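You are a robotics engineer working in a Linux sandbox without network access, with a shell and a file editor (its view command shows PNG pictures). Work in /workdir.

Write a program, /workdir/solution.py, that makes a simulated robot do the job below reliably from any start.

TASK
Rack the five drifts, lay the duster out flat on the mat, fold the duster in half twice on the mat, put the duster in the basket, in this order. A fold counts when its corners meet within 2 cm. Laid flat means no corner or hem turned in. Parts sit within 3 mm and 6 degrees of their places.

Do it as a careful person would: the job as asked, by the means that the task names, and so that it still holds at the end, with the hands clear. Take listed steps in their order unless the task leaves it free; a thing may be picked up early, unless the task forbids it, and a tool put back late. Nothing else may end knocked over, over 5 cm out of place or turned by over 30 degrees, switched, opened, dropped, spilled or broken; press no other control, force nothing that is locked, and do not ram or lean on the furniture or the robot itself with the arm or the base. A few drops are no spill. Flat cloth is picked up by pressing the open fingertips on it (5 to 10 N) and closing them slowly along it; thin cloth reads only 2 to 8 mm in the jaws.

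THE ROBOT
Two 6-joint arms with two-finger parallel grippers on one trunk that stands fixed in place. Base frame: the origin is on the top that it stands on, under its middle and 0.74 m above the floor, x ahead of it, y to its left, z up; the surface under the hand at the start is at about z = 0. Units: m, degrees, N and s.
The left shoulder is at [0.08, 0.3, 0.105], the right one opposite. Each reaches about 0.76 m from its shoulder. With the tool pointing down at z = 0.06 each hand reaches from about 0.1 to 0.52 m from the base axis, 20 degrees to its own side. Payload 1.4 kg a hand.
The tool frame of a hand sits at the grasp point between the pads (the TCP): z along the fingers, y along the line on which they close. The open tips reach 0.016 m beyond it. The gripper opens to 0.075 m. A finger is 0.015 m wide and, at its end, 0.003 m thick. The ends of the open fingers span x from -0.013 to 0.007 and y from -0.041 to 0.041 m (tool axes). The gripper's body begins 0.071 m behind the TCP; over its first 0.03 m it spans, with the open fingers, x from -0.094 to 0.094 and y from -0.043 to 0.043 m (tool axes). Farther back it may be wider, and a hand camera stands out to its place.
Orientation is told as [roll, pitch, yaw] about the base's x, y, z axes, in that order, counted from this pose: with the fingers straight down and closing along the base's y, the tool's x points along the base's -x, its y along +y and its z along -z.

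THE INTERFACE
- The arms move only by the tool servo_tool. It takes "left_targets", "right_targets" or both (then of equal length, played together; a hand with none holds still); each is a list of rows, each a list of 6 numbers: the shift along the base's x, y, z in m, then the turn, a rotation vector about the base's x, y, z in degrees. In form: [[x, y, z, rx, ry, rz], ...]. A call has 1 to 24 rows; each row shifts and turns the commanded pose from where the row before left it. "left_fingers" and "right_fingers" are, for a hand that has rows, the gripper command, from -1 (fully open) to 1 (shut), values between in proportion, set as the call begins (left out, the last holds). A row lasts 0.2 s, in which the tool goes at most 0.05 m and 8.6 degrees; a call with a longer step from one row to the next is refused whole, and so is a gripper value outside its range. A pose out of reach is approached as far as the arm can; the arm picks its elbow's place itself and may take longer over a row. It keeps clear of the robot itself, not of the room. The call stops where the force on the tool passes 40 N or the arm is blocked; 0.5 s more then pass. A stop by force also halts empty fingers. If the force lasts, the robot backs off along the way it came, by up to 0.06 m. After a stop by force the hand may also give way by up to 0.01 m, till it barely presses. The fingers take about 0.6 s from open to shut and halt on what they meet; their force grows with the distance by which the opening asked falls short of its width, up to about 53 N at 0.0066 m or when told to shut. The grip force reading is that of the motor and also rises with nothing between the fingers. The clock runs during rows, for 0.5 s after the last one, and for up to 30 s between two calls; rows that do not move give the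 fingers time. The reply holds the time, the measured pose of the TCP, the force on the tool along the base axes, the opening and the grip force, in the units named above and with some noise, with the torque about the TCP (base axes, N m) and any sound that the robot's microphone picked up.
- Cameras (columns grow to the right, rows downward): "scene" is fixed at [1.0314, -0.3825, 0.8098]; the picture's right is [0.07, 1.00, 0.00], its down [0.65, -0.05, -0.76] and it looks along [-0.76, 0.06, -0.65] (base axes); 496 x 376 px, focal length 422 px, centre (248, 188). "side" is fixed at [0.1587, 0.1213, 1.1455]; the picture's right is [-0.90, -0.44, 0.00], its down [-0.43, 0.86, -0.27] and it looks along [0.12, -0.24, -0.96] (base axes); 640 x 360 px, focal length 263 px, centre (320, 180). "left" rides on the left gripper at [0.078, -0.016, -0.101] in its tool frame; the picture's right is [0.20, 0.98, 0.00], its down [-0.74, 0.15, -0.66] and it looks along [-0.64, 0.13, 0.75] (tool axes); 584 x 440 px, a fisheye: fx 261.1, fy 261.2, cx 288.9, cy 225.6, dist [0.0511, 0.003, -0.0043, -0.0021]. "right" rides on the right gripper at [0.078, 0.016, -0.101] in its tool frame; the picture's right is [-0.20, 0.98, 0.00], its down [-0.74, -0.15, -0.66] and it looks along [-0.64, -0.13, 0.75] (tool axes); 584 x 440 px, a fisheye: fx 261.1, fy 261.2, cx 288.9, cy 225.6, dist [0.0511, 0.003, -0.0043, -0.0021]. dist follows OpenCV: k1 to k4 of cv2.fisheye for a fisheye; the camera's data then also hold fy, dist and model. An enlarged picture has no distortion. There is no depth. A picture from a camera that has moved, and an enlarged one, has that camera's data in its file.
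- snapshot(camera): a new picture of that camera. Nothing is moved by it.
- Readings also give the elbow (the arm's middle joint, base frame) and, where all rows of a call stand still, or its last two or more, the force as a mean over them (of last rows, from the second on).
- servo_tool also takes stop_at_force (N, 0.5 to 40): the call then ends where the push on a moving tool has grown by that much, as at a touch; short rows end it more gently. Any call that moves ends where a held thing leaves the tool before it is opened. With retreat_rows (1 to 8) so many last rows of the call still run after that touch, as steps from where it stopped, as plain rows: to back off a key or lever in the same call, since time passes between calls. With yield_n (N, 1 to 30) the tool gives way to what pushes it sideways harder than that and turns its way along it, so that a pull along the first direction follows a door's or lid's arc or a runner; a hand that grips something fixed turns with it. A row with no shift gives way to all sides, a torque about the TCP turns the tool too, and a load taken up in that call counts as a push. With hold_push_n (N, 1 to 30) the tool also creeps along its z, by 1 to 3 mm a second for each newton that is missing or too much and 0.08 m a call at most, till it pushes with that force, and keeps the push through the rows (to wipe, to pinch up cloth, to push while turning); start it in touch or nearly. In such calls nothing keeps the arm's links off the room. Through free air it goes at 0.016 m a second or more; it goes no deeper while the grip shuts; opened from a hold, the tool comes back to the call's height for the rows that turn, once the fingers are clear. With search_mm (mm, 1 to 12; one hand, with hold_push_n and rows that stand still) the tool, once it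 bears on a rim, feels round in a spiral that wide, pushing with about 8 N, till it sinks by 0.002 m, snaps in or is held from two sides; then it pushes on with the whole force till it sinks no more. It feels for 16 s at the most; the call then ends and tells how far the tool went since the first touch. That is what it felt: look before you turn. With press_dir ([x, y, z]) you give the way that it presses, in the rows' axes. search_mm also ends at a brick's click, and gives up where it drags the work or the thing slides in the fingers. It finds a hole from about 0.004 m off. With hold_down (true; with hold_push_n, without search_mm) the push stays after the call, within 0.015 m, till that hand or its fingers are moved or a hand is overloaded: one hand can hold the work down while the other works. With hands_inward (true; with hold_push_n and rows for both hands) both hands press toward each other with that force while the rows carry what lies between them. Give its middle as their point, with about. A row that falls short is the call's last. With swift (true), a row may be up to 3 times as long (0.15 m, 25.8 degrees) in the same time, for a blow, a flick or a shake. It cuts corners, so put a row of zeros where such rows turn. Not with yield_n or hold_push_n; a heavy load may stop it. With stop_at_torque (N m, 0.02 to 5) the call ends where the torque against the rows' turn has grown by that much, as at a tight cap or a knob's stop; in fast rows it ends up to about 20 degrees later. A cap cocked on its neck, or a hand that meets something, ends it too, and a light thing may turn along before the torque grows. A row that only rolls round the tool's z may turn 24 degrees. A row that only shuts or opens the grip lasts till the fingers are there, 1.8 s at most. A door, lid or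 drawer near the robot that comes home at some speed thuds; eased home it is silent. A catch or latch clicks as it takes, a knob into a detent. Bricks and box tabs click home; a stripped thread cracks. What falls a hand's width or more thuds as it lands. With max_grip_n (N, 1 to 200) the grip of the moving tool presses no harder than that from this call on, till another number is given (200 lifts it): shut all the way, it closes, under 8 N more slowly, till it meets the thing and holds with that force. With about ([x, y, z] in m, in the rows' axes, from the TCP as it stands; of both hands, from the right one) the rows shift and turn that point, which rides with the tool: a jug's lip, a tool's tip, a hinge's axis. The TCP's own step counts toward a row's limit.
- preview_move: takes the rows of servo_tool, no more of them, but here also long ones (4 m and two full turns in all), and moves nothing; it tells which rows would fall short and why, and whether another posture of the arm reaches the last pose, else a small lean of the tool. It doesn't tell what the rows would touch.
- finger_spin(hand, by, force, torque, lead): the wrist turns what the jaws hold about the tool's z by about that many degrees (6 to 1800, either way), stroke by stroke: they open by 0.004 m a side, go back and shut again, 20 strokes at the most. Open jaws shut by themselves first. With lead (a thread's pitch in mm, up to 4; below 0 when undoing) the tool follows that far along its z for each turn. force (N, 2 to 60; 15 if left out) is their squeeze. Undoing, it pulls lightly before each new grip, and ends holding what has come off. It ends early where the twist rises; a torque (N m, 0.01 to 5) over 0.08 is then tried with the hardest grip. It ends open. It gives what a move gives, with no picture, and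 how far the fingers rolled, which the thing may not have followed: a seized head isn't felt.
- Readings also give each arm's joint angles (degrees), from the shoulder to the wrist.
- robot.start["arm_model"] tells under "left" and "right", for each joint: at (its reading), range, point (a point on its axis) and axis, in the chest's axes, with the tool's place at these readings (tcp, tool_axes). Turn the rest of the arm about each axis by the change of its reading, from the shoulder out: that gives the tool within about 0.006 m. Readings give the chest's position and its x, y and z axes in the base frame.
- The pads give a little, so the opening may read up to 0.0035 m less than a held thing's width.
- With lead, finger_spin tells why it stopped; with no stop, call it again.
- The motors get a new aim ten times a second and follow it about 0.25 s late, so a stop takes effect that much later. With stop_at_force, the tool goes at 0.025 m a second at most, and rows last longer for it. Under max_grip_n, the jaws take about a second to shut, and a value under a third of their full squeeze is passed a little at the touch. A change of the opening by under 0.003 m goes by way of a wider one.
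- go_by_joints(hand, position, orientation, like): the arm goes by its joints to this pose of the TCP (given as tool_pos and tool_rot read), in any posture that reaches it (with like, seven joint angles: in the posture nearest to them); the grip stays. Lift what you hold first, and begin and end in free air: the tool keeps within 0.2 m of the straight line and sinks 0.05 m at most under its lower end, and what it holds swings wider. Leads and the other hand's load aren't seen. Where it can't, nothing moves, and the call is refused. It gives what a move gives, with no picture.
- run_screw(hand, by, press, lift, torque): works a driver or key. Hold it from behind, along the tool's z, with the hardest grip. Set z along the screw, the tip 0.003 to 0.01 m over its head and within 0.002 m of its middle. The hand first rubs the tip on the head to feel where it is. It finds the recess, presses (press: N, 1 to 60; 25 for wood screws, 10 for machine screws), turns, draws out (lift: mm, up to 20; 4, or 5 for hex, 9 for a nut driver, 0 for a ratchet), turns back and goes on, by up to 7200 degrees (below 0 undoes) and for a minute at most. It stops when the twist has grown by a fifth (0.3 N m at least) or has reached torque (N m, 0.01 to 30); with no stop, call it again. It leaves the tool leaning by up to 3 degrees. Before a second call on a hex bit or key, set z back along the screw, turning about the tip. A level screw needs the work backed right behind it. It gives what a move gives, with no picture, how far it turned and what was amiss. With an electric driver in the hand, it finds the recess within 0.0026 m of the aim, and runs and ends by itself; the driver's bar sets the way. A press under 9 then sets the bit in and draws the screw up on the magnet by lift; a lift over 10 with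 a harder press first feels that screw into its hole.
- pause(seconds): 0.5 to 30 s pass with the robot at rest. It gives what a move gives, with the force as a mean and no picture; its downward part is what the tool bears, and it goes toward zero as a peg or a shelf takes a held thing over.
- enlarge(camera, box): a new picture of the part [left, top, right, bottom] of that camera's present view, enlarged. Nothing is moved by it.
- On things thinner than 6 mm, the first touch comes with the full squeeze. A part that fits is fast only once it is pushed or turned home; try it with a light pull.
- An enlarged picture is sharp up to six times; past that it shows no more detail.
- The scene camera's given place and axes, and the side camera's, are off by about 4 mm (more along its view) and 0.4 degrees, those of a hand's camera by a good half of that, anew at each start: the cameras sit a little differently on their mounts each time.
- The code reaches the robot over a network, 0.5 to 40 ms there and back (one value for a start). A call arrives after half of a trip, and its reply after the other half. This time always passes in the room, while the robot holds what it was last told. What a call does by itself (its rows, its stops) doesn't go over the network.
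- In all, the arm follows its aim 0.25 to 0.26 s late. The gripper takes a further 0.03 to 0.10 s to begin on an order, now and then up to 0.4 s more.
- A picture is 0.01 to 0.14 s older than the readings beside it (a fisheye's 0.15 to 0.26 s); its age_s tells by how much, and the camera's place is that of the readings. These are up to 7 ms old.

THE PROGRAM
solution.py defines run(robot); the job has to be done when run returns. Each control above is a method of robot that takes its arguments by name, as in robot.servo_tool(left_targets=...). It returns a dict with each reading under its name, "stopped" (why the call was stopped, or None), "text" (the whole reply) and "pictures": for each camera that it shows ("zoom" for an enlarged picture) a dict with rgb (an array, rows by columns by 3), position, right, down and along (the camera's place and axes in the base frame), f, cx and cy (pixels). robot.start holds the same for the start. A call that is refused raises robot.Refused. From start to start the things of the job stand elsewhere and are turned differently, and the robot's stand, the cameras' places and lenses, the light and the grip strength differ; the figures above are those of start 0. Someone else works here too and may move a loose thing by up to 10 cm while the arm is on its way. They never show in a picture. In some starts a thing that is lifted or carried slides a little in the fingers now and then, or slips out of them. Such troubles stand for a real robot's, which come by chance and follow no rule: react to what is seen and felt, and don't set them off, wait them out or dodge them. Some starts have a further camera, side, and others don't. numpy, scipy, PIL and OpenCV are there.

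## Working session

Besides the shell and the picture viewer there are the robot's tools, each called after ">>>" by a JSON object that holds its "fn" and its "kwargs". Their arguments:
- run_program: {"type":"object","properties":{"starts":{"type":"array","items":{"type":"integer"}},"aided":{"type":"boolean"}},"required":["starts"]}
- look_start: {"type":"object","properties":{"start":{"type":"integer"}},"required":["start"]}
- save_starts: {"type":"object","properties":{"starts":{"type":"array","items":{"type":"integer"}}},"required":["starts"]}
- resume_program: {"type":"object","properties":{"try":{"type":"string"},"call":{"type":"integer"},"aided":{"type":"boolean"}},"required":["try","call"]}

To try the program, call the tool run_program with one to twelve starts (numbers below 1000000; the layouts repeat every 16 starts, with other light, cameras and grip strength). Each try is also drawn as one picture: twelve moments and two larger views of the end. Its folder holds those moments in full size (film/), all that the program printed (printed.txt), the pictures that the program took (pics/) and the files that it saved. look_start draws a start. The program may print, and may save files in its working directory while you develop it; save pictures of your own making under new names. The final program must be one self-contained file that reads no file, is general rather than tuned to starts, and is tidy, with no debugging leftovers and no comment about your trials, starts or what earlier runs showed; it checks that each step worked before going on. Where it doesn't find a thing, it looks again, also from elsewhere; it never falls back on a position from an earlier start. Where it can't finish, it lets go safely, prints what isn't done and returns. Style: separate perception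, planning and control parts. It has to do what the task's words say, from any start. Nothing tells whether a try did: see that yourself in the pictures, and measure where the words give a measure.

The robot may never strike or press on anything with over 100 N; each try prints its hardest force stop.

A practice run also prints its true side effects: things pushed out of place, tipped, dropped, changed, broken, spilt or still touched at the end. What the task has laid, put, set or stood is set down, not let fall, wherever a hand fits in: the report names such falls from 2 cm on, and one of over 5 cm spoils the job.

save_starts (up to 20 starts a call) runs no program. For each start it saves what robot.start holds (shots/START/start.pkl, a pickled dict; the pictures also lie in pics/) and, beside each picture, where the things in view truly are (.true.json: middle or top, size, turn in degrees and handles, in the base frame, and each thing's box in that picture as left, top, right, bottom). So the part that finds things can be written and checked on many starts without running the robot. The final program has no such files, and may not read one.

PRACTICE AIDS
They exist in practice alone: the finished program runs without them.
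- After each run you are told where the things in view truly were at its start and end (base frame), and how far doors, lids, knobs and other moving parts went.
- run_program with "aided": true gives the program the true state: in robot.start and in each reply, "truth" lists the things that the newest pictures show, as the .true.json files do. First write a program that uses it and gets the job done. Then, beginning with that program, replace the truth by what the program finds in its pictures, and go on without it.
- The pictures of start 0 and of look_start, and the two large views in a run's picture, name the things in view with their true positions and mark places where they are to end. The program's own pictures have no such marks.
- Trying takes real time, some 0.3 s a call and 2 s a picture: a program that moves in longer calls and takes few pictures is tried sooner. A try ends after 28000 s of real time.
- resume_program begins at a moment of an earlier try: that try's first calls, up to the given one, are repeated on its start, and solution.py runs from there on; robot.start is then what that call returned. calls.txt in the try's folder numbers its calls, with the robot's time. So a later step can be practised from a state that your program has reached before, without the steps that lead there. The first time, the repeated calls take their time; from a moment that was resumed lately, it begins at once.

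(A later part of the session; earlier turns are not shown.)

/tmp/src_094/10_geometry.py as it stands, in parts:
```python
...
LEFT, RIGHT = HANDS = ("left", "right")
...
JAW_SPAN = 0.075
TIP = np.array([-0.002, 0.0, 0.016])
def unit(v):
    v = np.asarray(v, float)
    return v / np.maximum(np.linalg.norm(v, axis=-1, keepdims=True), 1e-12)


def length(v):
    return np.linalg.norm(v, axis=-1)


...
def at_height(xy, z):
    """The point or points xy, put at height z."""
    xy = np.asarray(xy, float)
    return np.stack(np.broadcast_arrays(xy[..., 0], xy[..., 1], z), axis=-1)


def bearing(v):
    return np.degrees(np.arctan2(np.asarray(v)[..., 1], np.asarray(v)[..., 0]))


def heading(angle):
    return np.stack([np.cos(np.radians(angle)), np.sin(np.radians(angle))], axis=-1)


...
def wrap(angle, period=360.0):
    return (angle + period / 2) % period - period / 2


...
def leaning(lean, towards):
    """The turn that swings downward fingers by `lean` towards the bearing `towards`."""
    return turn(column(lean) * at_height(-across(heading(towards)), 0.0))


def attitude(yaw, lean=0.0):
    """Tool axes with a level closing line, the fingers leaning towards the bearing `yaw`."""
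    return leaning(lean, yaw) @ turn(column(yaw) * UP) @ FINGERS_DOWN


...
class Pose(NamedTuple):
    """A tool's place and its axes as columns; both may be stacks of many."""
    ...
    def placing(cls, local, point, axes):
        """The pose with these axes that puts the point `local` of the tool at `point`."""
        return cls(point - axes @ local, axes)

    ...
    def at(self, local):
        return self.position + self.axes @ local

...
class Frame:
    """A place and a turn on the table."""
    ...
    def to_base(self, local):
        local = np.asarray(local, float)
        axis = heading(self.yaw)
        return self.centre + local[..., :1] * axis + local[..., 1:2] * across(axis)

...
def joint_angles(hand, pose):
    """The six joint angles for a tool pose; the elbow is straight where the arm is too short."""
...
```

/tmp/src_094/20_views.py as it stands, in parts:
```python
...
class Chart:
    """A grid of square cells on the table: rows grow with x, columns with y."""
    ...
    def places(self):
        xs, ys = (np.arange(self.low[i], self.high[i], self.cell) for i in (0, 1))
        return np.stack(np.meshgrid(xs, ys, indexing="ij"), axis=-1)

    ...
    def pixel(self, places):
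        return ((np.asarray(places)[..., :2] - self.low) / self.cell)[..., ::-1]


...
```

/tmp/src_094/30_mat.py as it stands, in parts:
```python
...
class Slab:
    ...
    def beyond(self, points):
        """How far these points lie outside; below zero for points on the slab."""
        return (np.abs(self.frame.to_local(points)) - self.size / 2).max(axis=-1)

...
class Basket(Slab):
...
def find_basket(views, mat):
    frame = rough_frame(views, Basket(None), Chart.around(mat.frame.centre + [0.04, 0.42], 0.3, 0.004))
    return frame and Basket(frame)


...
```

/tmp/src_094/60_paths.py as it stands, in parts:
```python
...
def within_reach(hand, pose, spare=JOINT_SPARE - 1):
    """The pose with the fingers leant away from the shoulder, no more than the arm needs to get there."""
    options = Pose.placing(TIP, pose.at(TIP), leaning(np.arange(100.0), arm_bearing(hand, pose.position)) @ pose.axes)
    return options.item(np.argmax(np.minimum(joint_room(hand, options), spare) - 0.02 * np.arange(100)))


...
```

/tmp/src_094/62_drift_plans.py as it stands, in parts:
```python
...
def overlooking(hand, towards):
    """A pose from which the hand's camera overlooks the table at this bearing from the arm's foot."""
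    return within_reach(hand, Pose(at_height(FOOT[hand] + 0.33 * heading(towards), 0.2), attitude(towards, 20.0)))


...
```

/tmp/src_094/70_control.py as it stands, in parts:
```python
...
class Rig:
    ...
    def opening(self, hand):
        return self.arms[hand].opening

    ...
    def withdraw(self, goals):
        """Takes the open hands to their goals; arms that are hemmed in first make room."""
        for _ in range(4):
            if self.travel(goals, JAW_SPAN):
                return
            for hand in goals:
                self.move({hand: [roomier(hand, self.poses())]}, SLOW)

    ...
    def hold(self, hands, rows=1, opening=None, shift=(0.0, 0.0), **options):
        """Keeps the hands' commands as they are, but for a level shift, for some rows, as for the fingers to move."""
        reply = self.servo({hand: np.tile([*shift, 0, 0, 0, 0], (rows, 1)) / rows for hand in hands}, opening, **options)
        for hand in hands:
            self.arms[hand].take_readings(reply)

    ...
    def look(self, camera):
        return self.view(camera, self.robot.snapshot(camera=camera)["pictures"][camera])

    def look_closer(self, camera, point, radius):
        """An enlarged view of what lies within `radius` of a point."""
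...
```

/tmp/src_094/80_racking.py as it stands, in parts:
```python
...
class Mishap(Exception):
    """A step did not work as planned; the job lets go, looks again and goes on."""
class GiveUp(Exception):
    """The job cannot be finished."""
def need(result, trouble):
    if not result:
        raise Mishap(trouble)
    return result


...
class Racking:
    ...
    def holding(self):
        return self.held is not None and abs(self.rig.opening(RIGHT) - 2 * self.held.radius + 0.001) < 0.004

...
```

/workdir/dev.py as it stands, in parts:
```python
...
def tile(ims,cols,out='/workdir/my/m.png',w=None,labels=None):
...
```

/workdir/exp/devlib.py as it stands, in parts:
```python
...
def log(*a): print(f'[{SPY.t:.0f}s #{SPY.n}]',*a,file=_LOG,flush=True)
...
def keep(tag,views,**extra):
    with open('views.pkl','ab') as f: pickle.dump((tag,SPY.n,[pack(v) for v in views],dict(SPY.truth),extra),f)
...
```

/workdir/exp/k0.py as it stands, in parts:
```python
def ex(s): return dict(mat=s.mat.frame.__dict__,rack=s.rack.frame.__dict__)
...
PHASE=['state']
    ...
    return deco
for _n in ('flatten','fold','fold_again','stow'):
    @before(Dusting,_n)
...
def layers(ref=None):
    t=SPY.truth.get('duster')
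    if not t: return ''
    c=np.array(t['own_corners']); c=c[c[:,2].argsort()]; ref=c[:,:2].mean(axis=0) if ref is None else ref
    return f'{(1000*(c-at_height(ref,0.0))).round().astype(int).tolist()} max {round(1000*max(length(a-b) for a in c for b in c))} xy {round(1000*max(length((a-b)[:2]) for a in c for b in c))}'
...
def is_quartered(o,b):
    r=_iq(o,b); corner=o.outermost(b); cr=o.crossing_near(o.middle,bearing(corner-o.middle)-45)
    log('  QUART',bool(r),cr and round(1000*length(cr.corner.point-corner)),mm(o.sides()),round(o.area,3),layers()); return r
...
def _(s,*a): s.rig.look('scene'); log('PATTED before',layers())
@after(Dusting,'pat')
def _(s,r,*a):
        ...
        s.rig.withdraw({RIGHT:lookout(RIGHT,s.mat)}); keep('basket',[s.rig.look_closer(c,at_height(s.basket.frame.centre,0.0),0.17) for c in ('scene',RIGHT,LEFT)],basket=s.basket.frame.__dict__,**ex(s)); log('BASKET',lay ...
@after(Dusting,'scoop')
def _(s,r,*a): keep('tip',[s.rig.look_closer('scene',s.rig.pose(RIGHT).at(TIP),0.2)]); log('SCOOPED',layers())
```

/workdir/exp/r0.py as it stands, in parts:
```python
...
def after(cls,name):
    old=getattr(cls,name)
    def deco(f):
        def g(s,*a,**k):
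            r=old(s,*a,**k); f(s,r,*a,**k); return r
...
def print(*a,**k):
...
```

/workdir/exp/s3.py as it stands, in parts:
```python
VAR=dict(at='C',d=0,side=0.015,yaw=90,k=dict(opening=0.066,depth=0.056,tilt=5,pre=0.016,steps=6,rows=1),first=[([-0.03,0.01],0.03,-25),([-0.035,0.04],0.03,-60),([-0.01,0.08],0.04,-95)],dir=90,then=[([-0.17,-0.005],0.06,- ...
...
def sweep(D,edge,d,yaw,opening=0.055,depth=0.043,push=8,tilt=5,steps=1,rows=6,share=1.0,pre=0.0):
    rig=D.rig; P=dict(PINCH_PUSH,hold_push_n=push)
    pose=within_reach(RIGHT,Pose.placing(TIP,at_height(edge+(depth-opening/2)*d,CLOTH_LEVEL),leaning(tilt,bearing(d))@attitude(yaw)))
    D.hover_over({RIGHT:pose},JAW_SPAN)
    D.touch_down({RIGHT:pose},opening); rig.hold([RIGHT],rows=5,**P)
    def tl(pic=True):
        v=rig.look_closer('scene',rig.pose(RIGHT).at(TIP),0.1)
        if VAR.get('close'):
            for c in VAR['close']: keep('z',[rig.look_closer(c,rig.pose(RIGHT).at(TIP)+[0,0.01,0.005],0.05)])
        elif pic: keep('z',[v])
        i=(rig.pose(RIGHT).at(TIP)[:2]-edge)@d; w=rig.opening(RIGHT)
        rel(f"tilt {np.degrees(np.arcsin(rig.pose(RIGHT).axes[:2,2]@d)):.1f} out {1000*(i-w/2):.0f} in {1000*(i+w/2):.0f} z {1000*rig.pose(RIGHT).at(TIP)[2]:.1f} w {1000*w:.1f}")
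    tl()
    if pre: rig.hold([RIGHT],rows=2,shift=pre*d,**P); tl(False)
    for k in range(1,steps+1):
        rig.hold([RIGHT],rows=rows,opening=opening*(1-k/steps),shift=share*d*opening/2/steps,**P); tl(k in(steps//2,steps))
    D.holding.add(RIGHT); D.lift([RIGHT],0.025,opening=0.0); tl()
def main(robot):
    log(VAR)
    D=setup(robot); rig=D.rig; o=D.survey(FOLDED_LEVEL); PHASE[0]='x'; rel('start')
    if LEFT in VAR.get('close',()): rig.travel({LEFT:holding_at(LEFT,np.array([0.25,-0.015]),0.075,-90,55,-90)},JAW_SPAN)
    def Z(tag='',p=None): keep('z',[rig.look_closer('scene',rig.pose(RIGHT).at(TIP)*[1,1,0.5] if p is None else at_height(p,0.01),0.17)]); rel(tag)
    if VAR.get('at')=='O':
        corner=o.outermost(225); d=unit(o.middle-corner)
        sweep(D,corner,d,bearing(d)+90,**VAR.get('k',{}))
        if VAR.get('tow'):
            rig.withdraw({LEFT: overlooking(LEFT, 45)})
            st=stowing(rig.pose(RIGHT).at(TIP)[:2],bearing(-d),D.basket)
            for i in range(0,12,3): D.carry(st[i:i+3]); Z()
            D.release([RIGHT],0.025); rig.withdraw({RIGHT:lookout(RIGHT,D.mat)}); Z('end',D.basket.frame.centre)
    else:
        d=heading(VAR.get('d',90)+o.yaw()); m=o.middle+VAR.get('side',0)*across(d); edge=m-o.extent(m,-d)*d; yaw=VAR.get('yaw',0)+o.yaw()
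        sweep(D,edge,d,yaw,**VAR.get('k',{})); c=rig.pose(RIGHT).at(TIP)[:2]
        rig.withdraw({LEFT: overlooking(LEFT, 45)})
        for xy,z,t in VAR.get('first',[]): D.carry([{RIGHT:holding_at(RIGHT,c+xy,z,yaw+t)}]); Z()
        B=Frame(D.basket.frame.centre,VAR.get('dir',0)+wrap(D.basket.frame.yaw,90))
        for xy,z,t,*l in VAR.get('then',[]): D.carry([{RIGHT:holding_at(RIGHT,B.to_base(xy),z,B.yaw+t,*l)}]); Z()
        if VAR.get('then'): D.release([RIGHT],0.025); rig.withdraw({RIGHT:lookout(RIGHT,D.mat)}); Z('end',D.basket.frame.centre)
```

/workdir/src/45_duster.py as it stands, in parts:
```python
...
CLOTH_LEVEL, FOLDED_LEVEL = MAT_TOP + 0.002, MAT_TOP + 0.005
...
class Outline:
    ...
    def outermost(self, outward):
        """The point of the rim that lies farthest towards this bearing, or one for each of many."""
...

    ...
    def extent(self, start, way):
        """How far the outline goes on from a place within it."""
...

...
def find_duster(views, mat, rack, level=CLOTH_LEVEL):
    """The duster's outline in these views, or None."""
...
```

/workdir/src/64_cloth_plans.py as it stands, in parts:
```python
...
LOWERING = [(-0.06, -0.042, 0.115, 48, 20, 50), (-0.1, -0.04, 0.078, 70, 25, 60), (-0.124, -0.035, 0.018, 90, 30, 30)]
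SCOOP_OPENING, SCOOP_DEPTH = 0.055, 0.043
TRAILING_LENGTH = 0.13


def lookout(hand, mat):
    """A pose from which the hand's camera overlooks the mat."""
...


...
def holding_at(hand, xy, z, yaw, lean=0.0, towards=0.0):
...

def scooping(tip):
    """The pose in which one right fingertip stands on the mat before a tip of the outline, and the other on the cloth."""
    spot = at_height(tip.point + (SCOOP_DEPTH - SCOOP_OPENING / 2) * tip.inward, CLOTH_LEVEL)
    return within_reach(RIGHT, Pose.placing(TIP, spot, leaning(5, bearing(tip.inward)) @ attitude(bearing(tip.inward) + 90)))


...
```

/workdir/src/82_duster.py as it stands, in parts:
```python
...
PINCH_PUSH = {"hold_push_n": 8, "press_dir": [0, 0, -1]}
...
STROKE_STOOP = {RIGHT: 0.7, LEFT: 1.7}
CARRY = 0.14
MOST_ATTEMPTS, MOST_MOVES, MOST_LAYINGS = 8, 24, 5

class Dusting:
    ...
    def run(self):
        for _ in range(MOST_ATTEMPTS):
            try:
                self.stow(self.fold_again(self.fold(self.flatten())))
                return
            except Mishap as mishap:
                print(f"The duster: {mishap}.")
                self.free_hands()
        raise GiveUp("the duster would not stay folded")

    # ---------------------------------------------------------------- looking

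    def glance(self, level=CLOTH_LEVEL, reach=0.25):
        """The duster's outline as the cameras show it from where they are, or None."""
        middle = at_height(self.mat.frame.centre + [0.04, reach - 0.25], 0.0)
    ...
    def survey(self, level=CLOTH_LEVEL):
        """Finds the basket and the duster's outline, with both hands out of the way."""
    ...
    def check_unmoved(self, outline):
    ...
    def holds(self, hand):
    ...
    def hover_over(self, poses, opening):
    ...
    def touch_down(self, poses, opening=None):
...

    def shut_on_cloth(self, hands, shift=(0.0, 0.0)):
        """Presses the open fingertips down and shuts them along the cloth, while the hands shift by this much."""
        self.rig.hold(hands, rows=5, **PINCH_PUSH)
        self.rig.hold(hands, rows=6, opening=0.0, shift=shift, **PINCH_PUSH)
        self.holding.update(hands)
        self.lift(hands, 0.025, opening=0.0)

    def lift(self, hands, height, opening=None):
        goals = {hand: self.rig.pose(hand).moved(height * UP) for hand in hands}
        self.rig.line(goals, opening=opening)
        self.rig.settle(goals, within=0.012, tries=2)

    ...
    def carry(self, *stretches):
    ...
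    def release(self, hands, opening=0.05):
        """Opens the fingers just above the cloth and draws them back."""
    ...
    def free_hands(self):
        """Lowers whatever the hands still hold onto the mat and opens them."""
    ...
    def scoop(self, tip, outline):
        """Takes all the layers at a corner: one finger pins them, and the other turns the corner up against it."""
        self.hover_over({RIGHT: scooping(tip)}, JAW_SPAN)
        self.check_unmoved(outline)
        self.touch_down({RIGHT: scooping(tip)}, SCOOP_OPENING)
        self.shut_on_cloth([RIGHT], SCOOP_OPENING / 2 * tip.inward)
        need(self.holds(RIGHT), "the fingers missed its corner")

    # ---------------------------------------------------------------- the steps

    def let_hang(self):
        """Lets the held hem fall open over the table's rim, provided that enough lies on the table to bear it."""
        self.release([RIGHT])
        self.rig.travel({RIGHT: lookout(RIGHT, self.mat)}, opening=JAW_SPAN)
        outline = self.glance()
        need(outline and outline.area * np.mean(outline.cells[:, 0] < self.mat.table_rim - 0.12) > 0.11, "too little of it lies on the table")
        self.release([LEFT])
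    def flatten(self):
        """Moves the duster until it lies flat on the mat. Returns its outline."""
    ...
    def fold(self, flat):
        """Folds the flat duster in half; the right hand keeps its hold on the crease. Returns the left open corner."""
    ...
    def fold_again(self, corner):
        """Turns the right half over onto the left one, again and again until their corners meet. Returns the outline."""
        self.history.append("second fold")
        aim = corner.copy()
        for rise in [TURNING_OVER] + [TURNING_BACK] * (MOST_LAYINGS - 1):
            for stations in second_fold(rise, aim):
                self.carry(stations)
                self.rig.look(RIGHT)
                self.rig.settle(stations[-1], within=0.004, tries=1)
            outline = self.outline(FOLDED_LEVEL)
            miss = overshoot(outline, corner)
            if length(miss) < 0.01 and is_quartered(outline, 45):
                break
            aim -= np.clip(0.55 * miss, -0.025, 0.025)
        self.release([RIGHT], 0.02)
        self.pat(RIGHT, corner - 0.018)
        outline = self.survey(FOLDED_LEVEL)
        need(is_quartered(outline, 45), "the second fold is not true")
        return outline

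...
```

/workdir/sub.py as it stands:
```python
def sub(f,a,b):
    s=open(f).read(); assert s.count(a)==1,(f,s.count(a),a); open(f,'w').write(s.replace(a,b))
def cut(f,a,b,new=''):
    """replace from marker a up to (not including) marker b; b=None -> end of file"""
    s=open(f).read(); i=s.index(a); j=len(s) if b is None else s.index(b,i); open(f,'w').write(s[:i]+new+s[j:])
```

>>> {"fn": "resume_program", "kwargs": {"try": "114_start122", "call": 475, "aided": true}}

```text
start 122: the program ran to its end; ended at 600 s after 58 calls; force stops 0; side effects: none; picture: runs/122_start122/film.png
truly, at the start (base frame, m): red bearing drift middle [0.448, -0.59, 0.025], turned -13.0 degrees; purple bearing drift middle [0.331, -0.599, 0.025], turned 35.0 degrees; blue bearing drift middle [0.282, -0.725, 0.025], turned -172.0 degrees; green bearing drift middle [0.322, -0.54, 0.025], turned 99.0 degrees; orange bearing drift middle [0.421, -0.654, 0.025], turned 47.0 degrees; duster middle [0.21, -0.313, 0.023], its own corners [[0.149, -0.327, 0.005], [0.118, -0.255, 0.009], [0.226, -0.354, 0.048], [0.298, -0.379, 0.004]], 23% lying open; mat top [0.22, -0.3, 0.003], turned 90.0 degrees; cloth basket top [0.304, 0.116, 0.004], turned 77.0 degrees; basket middle [0.304, 0.116, 0.02], turned 77.0 degrees; clipboard middle [-0.105, -0.72, 0.009], turned 176.0 degrees
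truly, at the end (base frame, m): red bearing drift middle [0.227, -0.683, 0.033], turned -37.0 degrees; purple bearing drift middle [0.227, -0.635, 0.033], turned 20.0 degrees; blue bearing drift middle [0.227, -0.587, 0.033], turned -172.0 degrees; green bearing drift middle [0.175, -0.663, 0.033], turned 35.0 degrees; orange bearing drift middle [0.175, -0.607, 0.033], turned 17.0 degrees; duster middle [0.302, 0.13, 0.009], its own corners [[0.36, 0.047, 0.012], [0.369, 0.049, 0.008], [0.369, 0.05, 0.007], [0.357, 0.038, 0.005]], 26% lying open; mat top [0.22, -0.3, 0.003], turned 90.0 degrees; cloth basket top [0.304, 0.116, 0.004], turned 77.0 degrees
real 112 cpu 4
```

```bash
cd /workdir; ./shown 1 5 300
```

```text
122_start122
[542s #2] {'at': 'C', 'd': 0, 'side': 0.015, 'yaw': 90, 'k': {'opening': 0.066, 'depth': 0.056, 'tilt': 5, 'pre': 0.016, 'steps': 6, 'rows': 1}, 'first': [([-0.03, 0.01],
[543s #10] start mean [0.0, 0.0] [[2, -1, 4], [-2, 2, 8], [-3, 3, 9], [3, -4, 11]] max 9 0.27
[558s #17] tilt 4.6 out -12 in 54 z 7.3 w 66.0 mean [0.0, 0.0] [[2, -1, 4], [-2, 2, 8], [-3, 3, 9], [3, -4, 11]] max 9 0.27
[559s #19] tilt 3.3 out -10 in 56 z 6.1 w 66.2 mean [0.0, 0.0] [[2, -1, 4], [-2, 2, 8], [-3, 3, 9], [3, -4, 11]] max 9 0.27
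[560s #21] tilt 2.1 out -3 in 51 z 5.0 w 54.9 mean [-0.8, 0.0] [[3, -1, 4], [-1, 2, 8], [-2, 3, 9], [1, -4, 13]] max 10 0.27
[561s #23] tilt 4.0 out 16 in 58 z 5.3 w 42.0 mean [0.3, 0.0] [[2, -1, 4], [-1, 2, 8], [-3, 3, 9], [3, -4, 11]] max 9 0.26
[562s #25] tilt 4.3 out 27 in 58 z 4.8 w 30.4 mean [0.8, -0.3] [[1, 0, 4], [-2, 2, 8], [-3, 3, 9], [3, -4, 10]] max 9 0.25
[564s #27] tilt 4.1 out 37 in 58 z 5.0 w 20.9 mean [1.0, -0.3] [[1, 0, 4], [-2, 2, 8], [-3, 3, 10], [4, -4, 10]] max 10 0.24
[565s #29] tilt 3.0 out 41 in 53 z 5.3 w 12.8 mean [0.8, -0.3] [[1, 0, 4], [-2, 2, 8], [-3, 3, 10], [3, -4, 11]] max 9 0.23
[566s #31] tilt 1.8 out 41 in 51 z 5.5 w 9.9 mean [0.8, -0.5] [[1, 0, 4], [-2, 2, 8], [-3, 3, 10], [3, -5, 11]] max 10 0.23
[571s #35] tilt 1.7 out 45 in 49 z 31.9 w 3.7 mean [-3.0, -1.5] [[2, 0, 4], [-3, 2, 7], [-2, 3, 9], [3, -5, 11]] max 10 0.22
[577s #38]  mean [-17.0, -27.2] [[2, 0, 4], [-2, 3, 8], [-1, 3, 9], [1, -5, 11]] max 9 0.21
[580s #40]  mean [-23.7, -52.0] [[1, -1, 4], [0, 4, 7], [1, 3, 8], [-1, -6, 11]] max 10 0.2
[582s #42]  mean [-40.0, -66.5] [[1, -2, 4], [2, 3, 7], [2, 2, 9], [-5, -3, 11]] max 10 0.2
[583s #44]  mean [-74.0, -4.3] [[0, -2, 4], [2, 3, 6], [3, 2, 8], [-5, -2, 10]] max 9 0.18
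[585s #46]  mean [-70.3, 59.0] [[-2, -3, 5], [3, 3, 5], [3, 2, 6], [-5, -2, 8]] max 9 0.18
[586s #48]  mean [-67.2, 92.0] [[-5, -1, 1], [3, 2, 11], [4, 1, 12], [-3, -2, 14]] max 14 0.19
[588s #50]  mean [-52.3, 130.8] [[-7, -4, 19], [6, 3, 11], [4, 1, 12], [-4, 1, 17]] max 17 0.19
[590s #52]  mean [-43.0, 185.5] [[-8, -8, 5], [6, 4, 7], [5, 2, 8], [-3, 2, 12]] max 19 0.21
[591s #54]  mean [-34.2, 178.8] [[-7, -8, 5], [5, 5, 7], [5, 3, 8], [-4, 1, 12]] max 18 0.2
[600s #58] end mean [-34.2, 178.5] [[-7, -8, 5], [5, 4, 7], [5, 3, 8], [-4, 1, 12]] max 17 0.26
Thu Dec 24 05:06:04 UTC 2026
```

View /workdir/my/m.png

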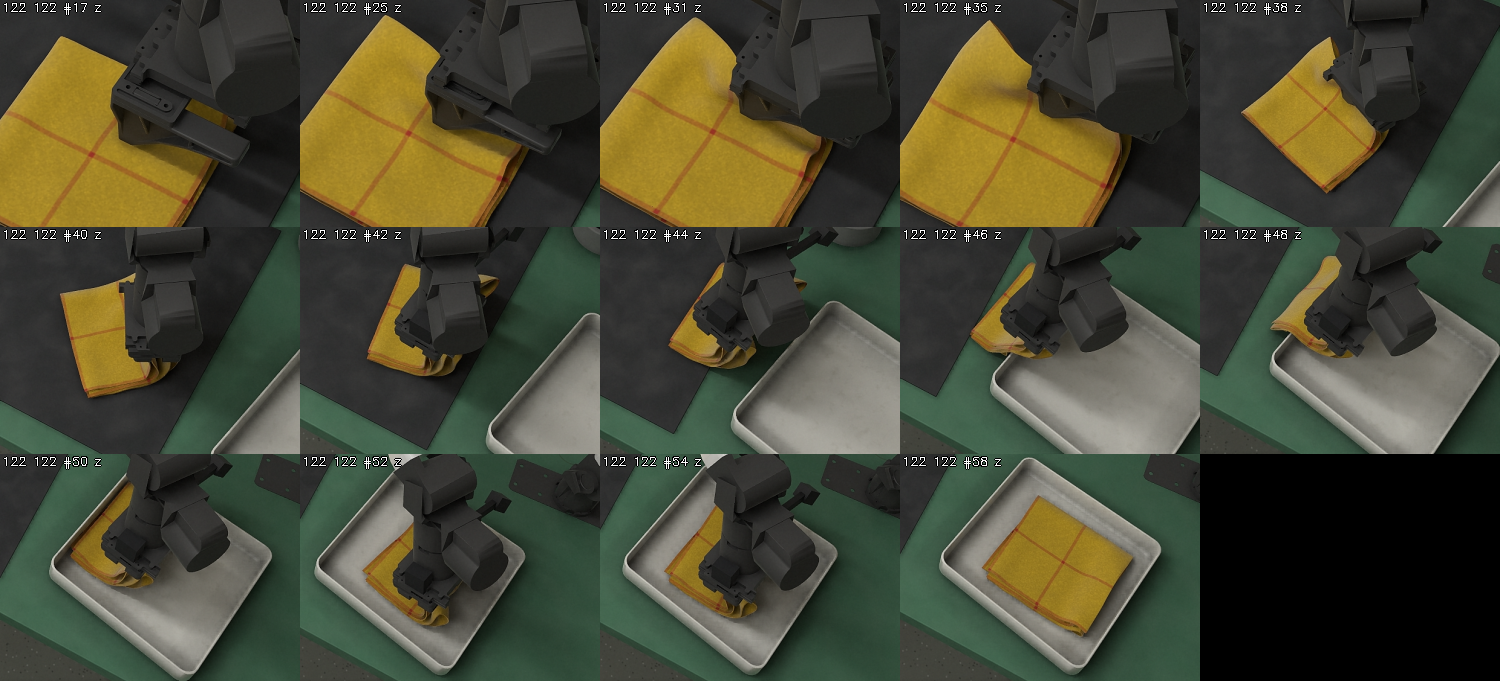

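```bash
cd /workdir; python3 - <<'F'
from sub import *
cut('exp/s3.py',"        for xy,z,t in VAR.get('first'","        if VAR.get('then')","""        B=Frame(D.basket.frame.centre,VAR.get('dir',0)+wrap(D.basket.frame.yaw,90))
        st=[{RIGHT:holding_at(RIGHT,c+xy,z,yaw+t)} for xy,z,t in VAR.get('first',[])]+[{RIGHT:holding_at(RIGHT,B.to_base(xy),z,B.yaw+t,*l)} for xy,z,t,*l in VAR.get('then',[])]
        cuts=VAR.get('cuts',[4])
        for a,b in zip([0]+cuts,cuts+[99]): D.carry(st[a:b]); Z()
""")
sub('exp/s3.py',"tl(k in(steps//2,steps))","k==steps and tl()")
F
./var s3 "at='C',d=0,side=0.015,yaw=90,k=dict(opening=0.066,depth=0.056,tilt=5,pre=0.018,steps=6,rows=1),first=[([-0.02,0.01],0.03,-25),([0.0,0.04],0.03,-60),([0.05,0.08],0.04,-95)],dir=90,then=[([-0.17,-0.11],0.06,-90),([-0.1,-0.07],0.065,-90),([-0.02,-0.01],0.05,-90),([0.03,0.005],0.018,-90)]"
```

```text
(no output)
```

>>> {"fn": "resume_program", "kwargs": {"try": "114_start122", "call": 475, "aided": true}}

```text
start 122: the program ran to its end; ended at 590 s after 39 calls; force stops 0; side effects: none; picture: runs/123_start122/film.png
truly, at the start (base frame, m): red bearing drift middle [0.448, -0.59, 0.025], turned -13.0 degrees; purple bearing drift middle [0.331, -0.599, 0.025], turned 35.0 degrees; blue bearing drift middle [0.282, -0.725, 0.025], turned -172.0 degrees; green bearing drift middle [0.322, -0.54, 0.025], turned 99.0 degrees; orange bearing drift middle [0.421, -0.654, 0.025], turned 47.0 degrees; duster middle [0.21, -0.313, 0.023], its own corners [[0.149, -0.327, 0.005], [0.118, -0.255, 0.009], [0.226, -0.354, 0.048], [0.298, -0.379, 0.004]], 23% lying open; mat top [0.22, -0.3, 0.003], turned 90.0 degrees; cloth basket top [0.304, 0.116, 0.004], turned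 77.0 degrees; basket middle [0.304, 0.116, 0.02], turned 77.0 degrees; clipboard middle [-0.105, -0.72, 0.009], turned 176.0 degrees
truly, at the end (base frame, m): red bearing drift middle [0.227, -0.683, 0.033], turned -37.0 degrees; purple bearing drift middle [0.227, -0.635, 0.033], turned 20.0 degrees; blue bearing drift middle [0.227, -0.587, 0.033], turned -172.0 degrees; green bearing drift middle [0.175, -0.663, 0.033], turned 35.0 degrees; orange bearing drift middle [0.175, -0.607, 0.033], turned 17.0 degrees; duster middle [0.292, 0.126, 0.01], its own corners [[0.34, 0.036, 0.011], [0.351, 0.038, 0.008], [0.354, 0.04, 0.007], [0.349, 0.039, 0.005]], 25% lying open; mat top [0.22, -0.3, 0.003], turned 90.0 degrees; cloth basket top [0.304, 0.116, 0.004], turned 77.0 degrees
real 75 cpu 3
```

```bash
cd /workdir; ./var s3 "at='C',d=0,side=0.015,yaw=90,cuts=[5,7],k=dict(opening=0.074,depth=0.066,tilt=4,pre=0.018,steps=7,rows=1),first=[([-0.02,0.01],0.03,-25),([-0.02,0.04],0.03,-60),([0.0,0.08],0.04,-95)],dir=90,then=[([-0.17,-0.005],0.07,-90),([-0.11,-0.005],0.1,-90),([-0.05,-0.005],0.1,-90),([-0.01,-0.005],0.08,-90),([0.03,-0.005],0.018,-90)]"
```

```text
(no output)
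```

>>> {"fn": "resume_program", "kwargs": {"try": "114_start122", "call": 475, "aided": true}}

```text
start 122: the program ran to its end; ended at 593 s after 42 calls; force stops 0; side effects: none; picture: runs/124_start122/film.png
truly, at the start (base frame, m): red bearing drift middle [0.448, -0.59, 0.025], turned -13.0 degrees; purple bearing drift middle [0.331, -0.599, 0.025], turned 35.0 degrees; blue bearing drift middle [0.282, -0.725, 0.025], turned -172.0 degrees; green bearing drift middle [0.322, -0.54, 0.025], turned 99.0 degrees; orange bearing drift middle [0.421, -0.654, 0.025], turned 47.0 degrees; duster middle [0.21, -0.313, 0.023], its own corners [[0.149, -0.327, 0.005], [0.118, -0.255, 0.009], [0.226, -0.354, 0.048], [0.298, -0.379, 0.004]], 23% lying open; mat top [0.22, -0.3, 0.003], turned 90.0 degrees; cloth basket top [0.304, 0.116, 0.004], turned 77.0 degrees; basket middle [0.304, 0.116, 0.02], turned 77.0 degrees; clipboard middle [-0.105, -0.72, 0.009], turned 176.0 degrees
truly, at the end (base frame, m): red bearing drift middle [0.227, -0.683, 0.033], turned -37.0 degrees; purple bearing drift middle [0.227, -0.635, 0.033], turned 20.0 degrees; blue bearing drift middle [0.227, -0.587, 0.033], turned -172.0 degrees; green bearing drift middle [0.175, -0.663, 0.033], turned 35.0 degrees; orange bearing drift middle [0.175, -0.607, 0.033], turned 17.0 degrees; duster middle [0.298, 0.125, 0.01], its own corners [[0.347, 0.04, 0.015], [0.354, 0.04, 0.01], [0.355, 0.042, 0.009], [0.346, 0.027, 0.005]], 25% lying open; mat top [0.22, -0.3, 0.003], turned 90.0 degrees; cloth basket top [0.304, 0.116, 0.004], turned 77.0 degrees
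real 107 cpu 3
```

```bash
cd /workdir; ./shown 2 7 230
```

```text
123_start122
[542s #2] {'at': 'C', 'd': 0, 'side': 0.015, 'yaw': 90, 'k': {'opening': 0.066, 'depth': 0.056, 'tilt': 5, 'pre': 0.018, 'steps': 6, 'rows': 1}, 'first': [([-0.02, 0.01],
[543s #10] start mean [0.0, 0.0] [[2, -1, 4], [-2, 2, 8], [-3, 3, 9], [3, -4, 11]] max 9 0.27
[558s #17] tilt 4.7 out -10 in 56 z 7.3 w 66.0 mean [0.0, 0.0] [[2, -1, 4], [-2, 2, 8], [-3, 3, 9], [3, -4, 11]] max 9 0.27
[558s #19] tilt 3.0 out -9 in 57 z 5.4 w 66.2 mean [0.0, 0.0] [[2, -1, 4], [-2, 2, 8], [-3, 3, 9], [3, -4, 11]] max 9 0.27
[565s #26] tilt 2.5 out 48 in 53 z 5.7 w 4.9 mean [1.0, 0.0] [[2, -1, 4], [-1, 2, 7], [-2, 3, 9], [1, -4, 12]] max 9 0.22
[570s #30] tilt 2.6 out 50 in 55 z 32.4 w 4.5 mean [2.3, -2.3] [[-4, 1, 4], [-1, 3, 5], [1, 2, 7], [5, -5, 10]] max 12 0.21
[578s #33]  mean [25.2, -26.8] [[-1, 20, 4], [4, -3, 4], [3, -7, 5], [-5, -11, 5]] max 31 0.18
[582s #35]  mean [-50.3, 169.8] [[0, 1, 5], [6, 2, 6], [2, 0, 7], [-9, -2, 11]] max 16 0.21
[590s #39] end mean [-49.5, 170.8] [[1, 1, 5], [6, 2, 7], [3, 0, 8], [-8, -2, 11]] max 15 0.25
124_start122
[542s #2] {'at': 'C', 'd': 0, 'side': 0.015, 'yaw': 90, 'cuts': [5, 7], 'k': {'opening': 0.074, 'depth': 0.066, 'tilt': 4, 'pre': 0.018, 'steps': 7, 'rows': 1}, 'first': 
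[543s #10] start mean [0.0, 0.0] [[2, -1, 4], [-2, 2, 8], [-3, 3, 9], [3, -4, 11]] max 9 0.27
[558s #17] tilt 3.7 out -9 in 65 z 5.7 w 74.9 mean [0.0, 0.0] [[2, -1, 4], [-2, 2, 8], [-3, 3, 9], [3, -4, 11]] max 9 0.27
[558s #19] tilt 1.9 out -8 in 67 z 4.2 w 75.0 mean [0.0, 0.0] [[2, -1, 4], [-2, 2, 8], [-3, 3, 9], [3, -4, 11]] max 9 0.27
[566s #27] tilt 1.3 out 58 in 64 z 4.1 w 5.9 mean [0.3, -1.3] [[2, 1, 4], [-1, 3, 8], [-3, 3, 10], [3, -6, 11]] max 11 0.21
[571s #31] tilt 1.1 out 59 in 64 z 30.9 w 4.7 mean [-3.2, -1.0] [[9, -1, 4], [-6, 3, 8], [-4, 3, 10], [0, -5, 13]] max 16 0.2
[580s #34]  mean [-60.8, 98.0] [[-2, -5, 1], [2, 4, 14], [3, 3, 15], [-2, -1, 16]] max 17 0.11
[582s #36]  mean [-40.3, 176.0] [[-3, -10, 5], [3, 7, 6], [2, 5, 7], [-3, -1, 9]] max 18 0.15
[584s #38]  mean [-46.8, 171.5] [[-4, -11, 5], [5, 5, 9], [3, 3, 10], [-3, 3, 14]] max 19 0.21
[593s #42] end mean [-47.5, 169.8] [[-5, -10, 5], [5, 5, 9], [4, 3, 10], [-4, 3, 15]] max 18 0.25
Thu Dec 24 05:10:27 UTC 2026
```

View /workdir/my/m.png

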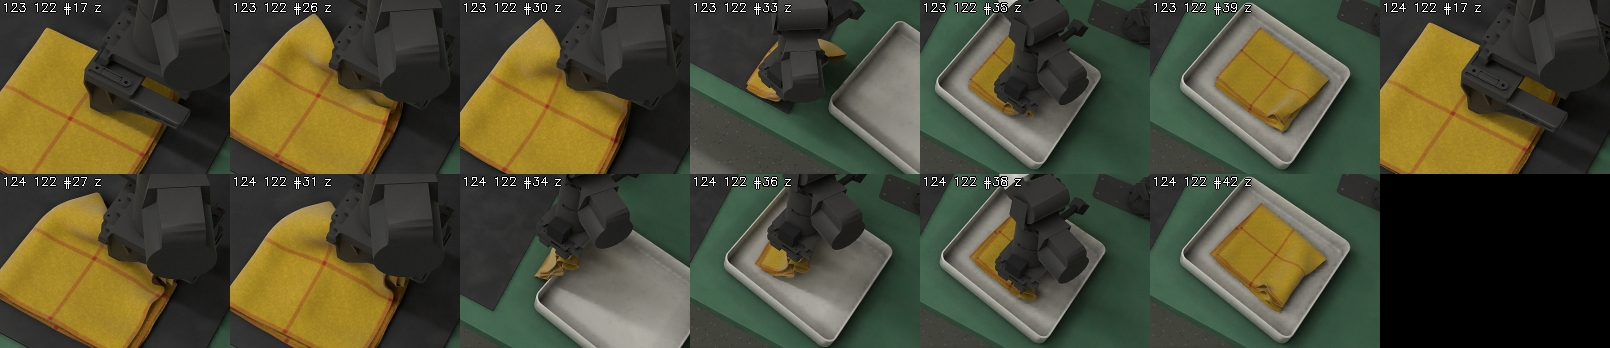

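```bash
cd /workdir; python3 - <<'F'
from sub import *
f='src/64_cloth_plans.py'
sub(f,"SCOOP_OPENING, SCOOP_DEPTH = 0.055, 0.043\nTRAILING_LENGTH = 0.13\n","SCOOP_OPENING, SCOOP_DEPTH = 0.066, 0.055\n")
s=open(f).read(); s=s[:s.index("def scooping")]+'''def scooping(outline):
    """The pose in which one right fingertip stands on the mat before the near creases, and the other on the folded duster."""
    yaw = outline.yaw()
    within = Frame(outline.middle, yaw).to_base([0.0, 0.015])
    spot = within - (outline.extent(within, -heading(yaw)) - SCOOP_DEPTH + SCOOP_OPENING / 2) * heading(yaw)
    return within_reach(RIGHT, Pose.placing(TIP, at_height(spot, CLOTH_LEVEL), leaning(5, yaw) @ attitude(yaw + 90)))


def stowing(pose, corner, basket):
    """Stations that tow the folded duster, held at this pose, into the basket, and where its open corner then lies.

    The hand keeps low, where the layers stay together, and turns so that the open corner trails behind it.
    """
    start, entry = pose.at(TIP)[:2], Frame(basket.frame.centre, 75 + wrap(basket.frame.yaw + 15, 90))
    marks = [start, start + 0.12 * heading(100), entry.to_base([-0.1, -0.07]), entry.to_base([0.03, 0.0])]
    trailing, yaw = length(start - corner), bearing(pose.axes[:, 1]) - 90 - bearing(start - corner)
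    stations = []
    for point in BPoly(np.array(marks)[:, None], [0, 1])(np.linspace(0, 1, 13)[1:]):
        corner = point + trailing * unit(corner - point)
        z = min(np.interp(basket.beyond(point), [0.04, 0.12], [0.065, 0.03]), 0.018 + 0.6 * length(point - marks[-1]))
        stations.append({RIGHT: holding_at(RIGHT, point, z, yaw + bearing(point - corner))})
    return stations, corner
'''
open(f,'w').write(s)
f='src/82_duster.py'
cut(f,"    def shut_on_cloth","    def lift",'''    def shut_on_cloth(self, hands, steps=({"rows": 6, "opening": 0.0},)):
        """Presses the open fingertips down, shuts them along the cloth in these steps and lifts them a little."""
        for step in ({"rows": 5}, *steps):
            self.rig.hold(hands, **step, **PINCH_PUSH)
        self.holding.update(hands)
        self.lift(hands, 0.025, opening=0.0)

''')
cut(f,"    def scoop","    # ---------------------------------------------------------------- the steps",'''    def scoop(self, outline):
        """Takes all the layers at the near creases: one finger stays put and pins them, the other turns them up against it."""
        pose = scooping(outline)
        inward = -unit(pose.axes[:2, 1])
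        self.hover_over({RIGHT: pose}, JAW_SPAN)
        self.check_unmoved(outline)
        self.touch_down({RIGHT: pose}, SCOOP_OPENING)
        shutting = [{"opening": opening, "shift": SCOOP_OPENING / 12 * inward} for opening in np.linspace(SCOOP_OPENING, 0.0, 7)[1:]]
        self.shut_on_cloth([RIGHT], [{"rows": 2, "shift": WRIST_WINDUP * inward}, *shutting])
        need(self.holds(RIGHT) and self.rig.opening(RIGHT) > FOUR_LAYERS, "the fingers missed some of its layers")

''')
sub(f,"CARRY = 0.14\n","WRIST_WINDUP = 0.017\nFOUR_LAYERS = 0.0025\nCARRY = 0.14\n")
sub(f,'''                self.stow(self.fold_again(self.fold(self.flatten())))
                return
            except Mishap as mishap:
                print(f"The duster: {mishap}.")
                self.free_hands()
        raise GiveUp("the duster would not stay folded")
''','''                self.fold_again(self.fold(self.flatten()))
                self.stow(self.take_up())
                return
            except Mishap as mishap:
                self.recover_from(mishap)
        raise GiveUp("the duster would not stay folded")

    def recover_from(self, mishap):
        print(f"The duster: {mishap}.")
        self.free_hands()
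''')
sub(f,'''                print(f"The duster: {mishap}.")
                self.free_hands()
        raise GiveUp("the duster would not lie''','''                self.recover_from(mishap)
        raise GiveUp("the duster would not lie''')
sub(f," until their corners meet. Returns the outline."," until their corners meet.")
s=open(f).read(); s=s[:s.index("        outline = self.survey(FOLDED_LEVEL)\n        need(is_quartered")]+'''
    def take_up(self):
        """Makes sure that the duster is folded true and takes hold of it. Returns its open corner."""
        for _ in range(3):
            outline = self.survey(FOLDED_LEVEL)
            need(is_quartered(outline, 45), "the second fold is not true")
            try:
                self.scoop(outline)
                return outline.outermost(45)
            except Mishap as mishap:
                self.recover_from(mishap)
        raise Mishap("it could not be picked up folded")

    def stow(self, corner):
        """Tows the folded duster, whose open corner is given, into the basket and makes sure that it is still folded."""
        rig = self.rig
        rig.withdraw({LEFT: overlooking(LEFT, 45)})
        basket = need(find_basket(list(map(rig.look, (*rig.fixed, LEFT))), self.mat), "the basket was lost from sight")
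        stations, corner = stowing(rig.pose(RIGHT), corner, basket)
        self.carry(stations)
        self.release([RIGHT], 0.025)
        rig.withdraw({RIGHT: lookout(RIGHT, self.mat)})
        views = (rig.look_closer(camera, at_height(basket.frame.centre, 0.0), 0.17) for camera in (*rig.fixed, RIGHT))
        outlines = filter(None, (find_duster([view], self.mat, self.rack, FOLDED_LEVEL) for view in views))
        need(any(is_quartered(outline, bearing(corner - outline.middle)) and basket.beyond(outline.rim).max() < 0.005 for outline in outlines),
             "it does not lie folded in the basket")
'''
open(f,'w').write(s)
f='exp/k0.py'
sub(f,"for _n in ('flatten','fold','fold_again','stow')","for _n in ('flatten','fold','fold_again','stow')")
cut(f,"@after(Dusting,'pat')","@after(Dusting,'scoop')",'''@after(Dusting,'release')
def _(s,r,*a):
    if PHASE[0]=='stow':
        s.rig.withdraw({RIGHT:lookout(RIGHT,s.mat)}); keep('basket',[s.rig.look_closer(c,at_height(s.basket.frame.centre,0.0),0.17) for c in ('scene',RIGHT)],basket=s.basket.frame.__dict__,**ex(s)); log('BASKET',layers())
''')
sub(f,"keep('tip',[s.rig.look_closer('scene',s.rig.pose(RIGHT).at(TIP),0.2)]); log('SCOOPED',layers())","s.rig.look('scene'); log('SCOOPED',s.rig.opening(RIGHT),layers())")
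F
./mk r0 g0 k0 m1
python3 - <<'F'
from dev import *
B=[(0.241,0.1,77,-.3),(0.254,0.107,85,-.3),(0.294,0.088,102,-.3),(0.209,0.075,82,-.3),(0.266,0.083,102,-.3),(0.261,0.221,83,-.2),(0.292,0.094,69,-.3),(0.21,0.082,98,-.3),(0.304,0.116,77,-.3),(0.308,0.207,91,-.2),(0.285,0.118,52,-.3),(0.25,0.217,89,-.2)]
ims=[]
for x,y,a,my in B:
    b=Basket(Frame(np.array([x,y]),a)); p=Pose.placing(TIP,np.array([0.293,-0.195,0.03]),attitude(90)); c0=np.array([0.4,-0.13])
    st,c=stowing(p,c0,b)
    ch=Chart(np.array([0.1,-0.32]),np.array([0.5,0.38]),0.002); im=np.zeros(ch.places().shape[:2]+(3,),np.uint8)
    sq=np.array([[1,1],[1,-1],[-1,-1],[-1,1]])
    cv2.polylines(im,[ch.pixel(b.frame.to_base(0.11*sq)).astype(int)],True,(255,255,255))
    for k,s in enumerate([{RIGHT:p}]+st):
        q=s[RIGHT]; fr=Frame(q.at(TIP)[:2],bearing(-q.axes[:,1]))
        if k%3==0: cv2.polylines(im,[ch.pixel(fr.to_base(0.08*sq+[0.027,-0.015])).astype(int)],True,(255,200,20*k))
        cv2.circle(im,ch.pixel(fr.centre).astype(int).tolist(),2,(0,255,0)); cv2.circle(im,ch.pixel(fr.to_base([0.107,0.065])).astype(int).tolist(),2,(255,0,0))
    print((x,y,a),'misalign',round(wrap(fr.yaw-a,90)),'lean',round(np.degrees(np.arccos(-q.axes[2,2]))),'corner',b.beyond(c).round(3),'roll',joint_angles(RIGHT,q)[5].round())
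    ims.append(im)
tile(ims,4)
F
```

```text
(0.241, 0.1, 77) misalign 6 lean 0 corner -0.039 roll 69.0
(0.254, 0.107, 85) misalign -2 lean 6 corner -0.036 roll 68.0
(0.294, 0.088, 102) misalign -16 lean 6 corner -0.024 roll 61.0
(0.209, 0.075, 82) misalign 8 lean 0 corner -0.035 roll 64.0
(0.266, 0.083, 102) misalign -12 lean 0 corner -0.027 roll 60.0
(0.261, 0.221, 83) misalign -9 lean 24 corner -0.029 roll 82.0
(0.292, 0.094, 69) misalign 7 lean 6 corner -0.038 roll 69.0
(0.21, 0.082, 98) misalign -4 lean 0 corner -0.034 roll 61.0
(0.304, 0.116, 77) misalign -2 lean 12 corner -0.035 roll 71.0
(0.308, 0.207, 91) misalign -18 lean 24 corner -0.023 roll 79.0
(0.285, 0.118, 52) misalign 17 lean 6 corner -0.022 roll 78.0
(0.25, 0.217, 89) misalign -12 lean 24 corner -0.027 roll 80.0
```

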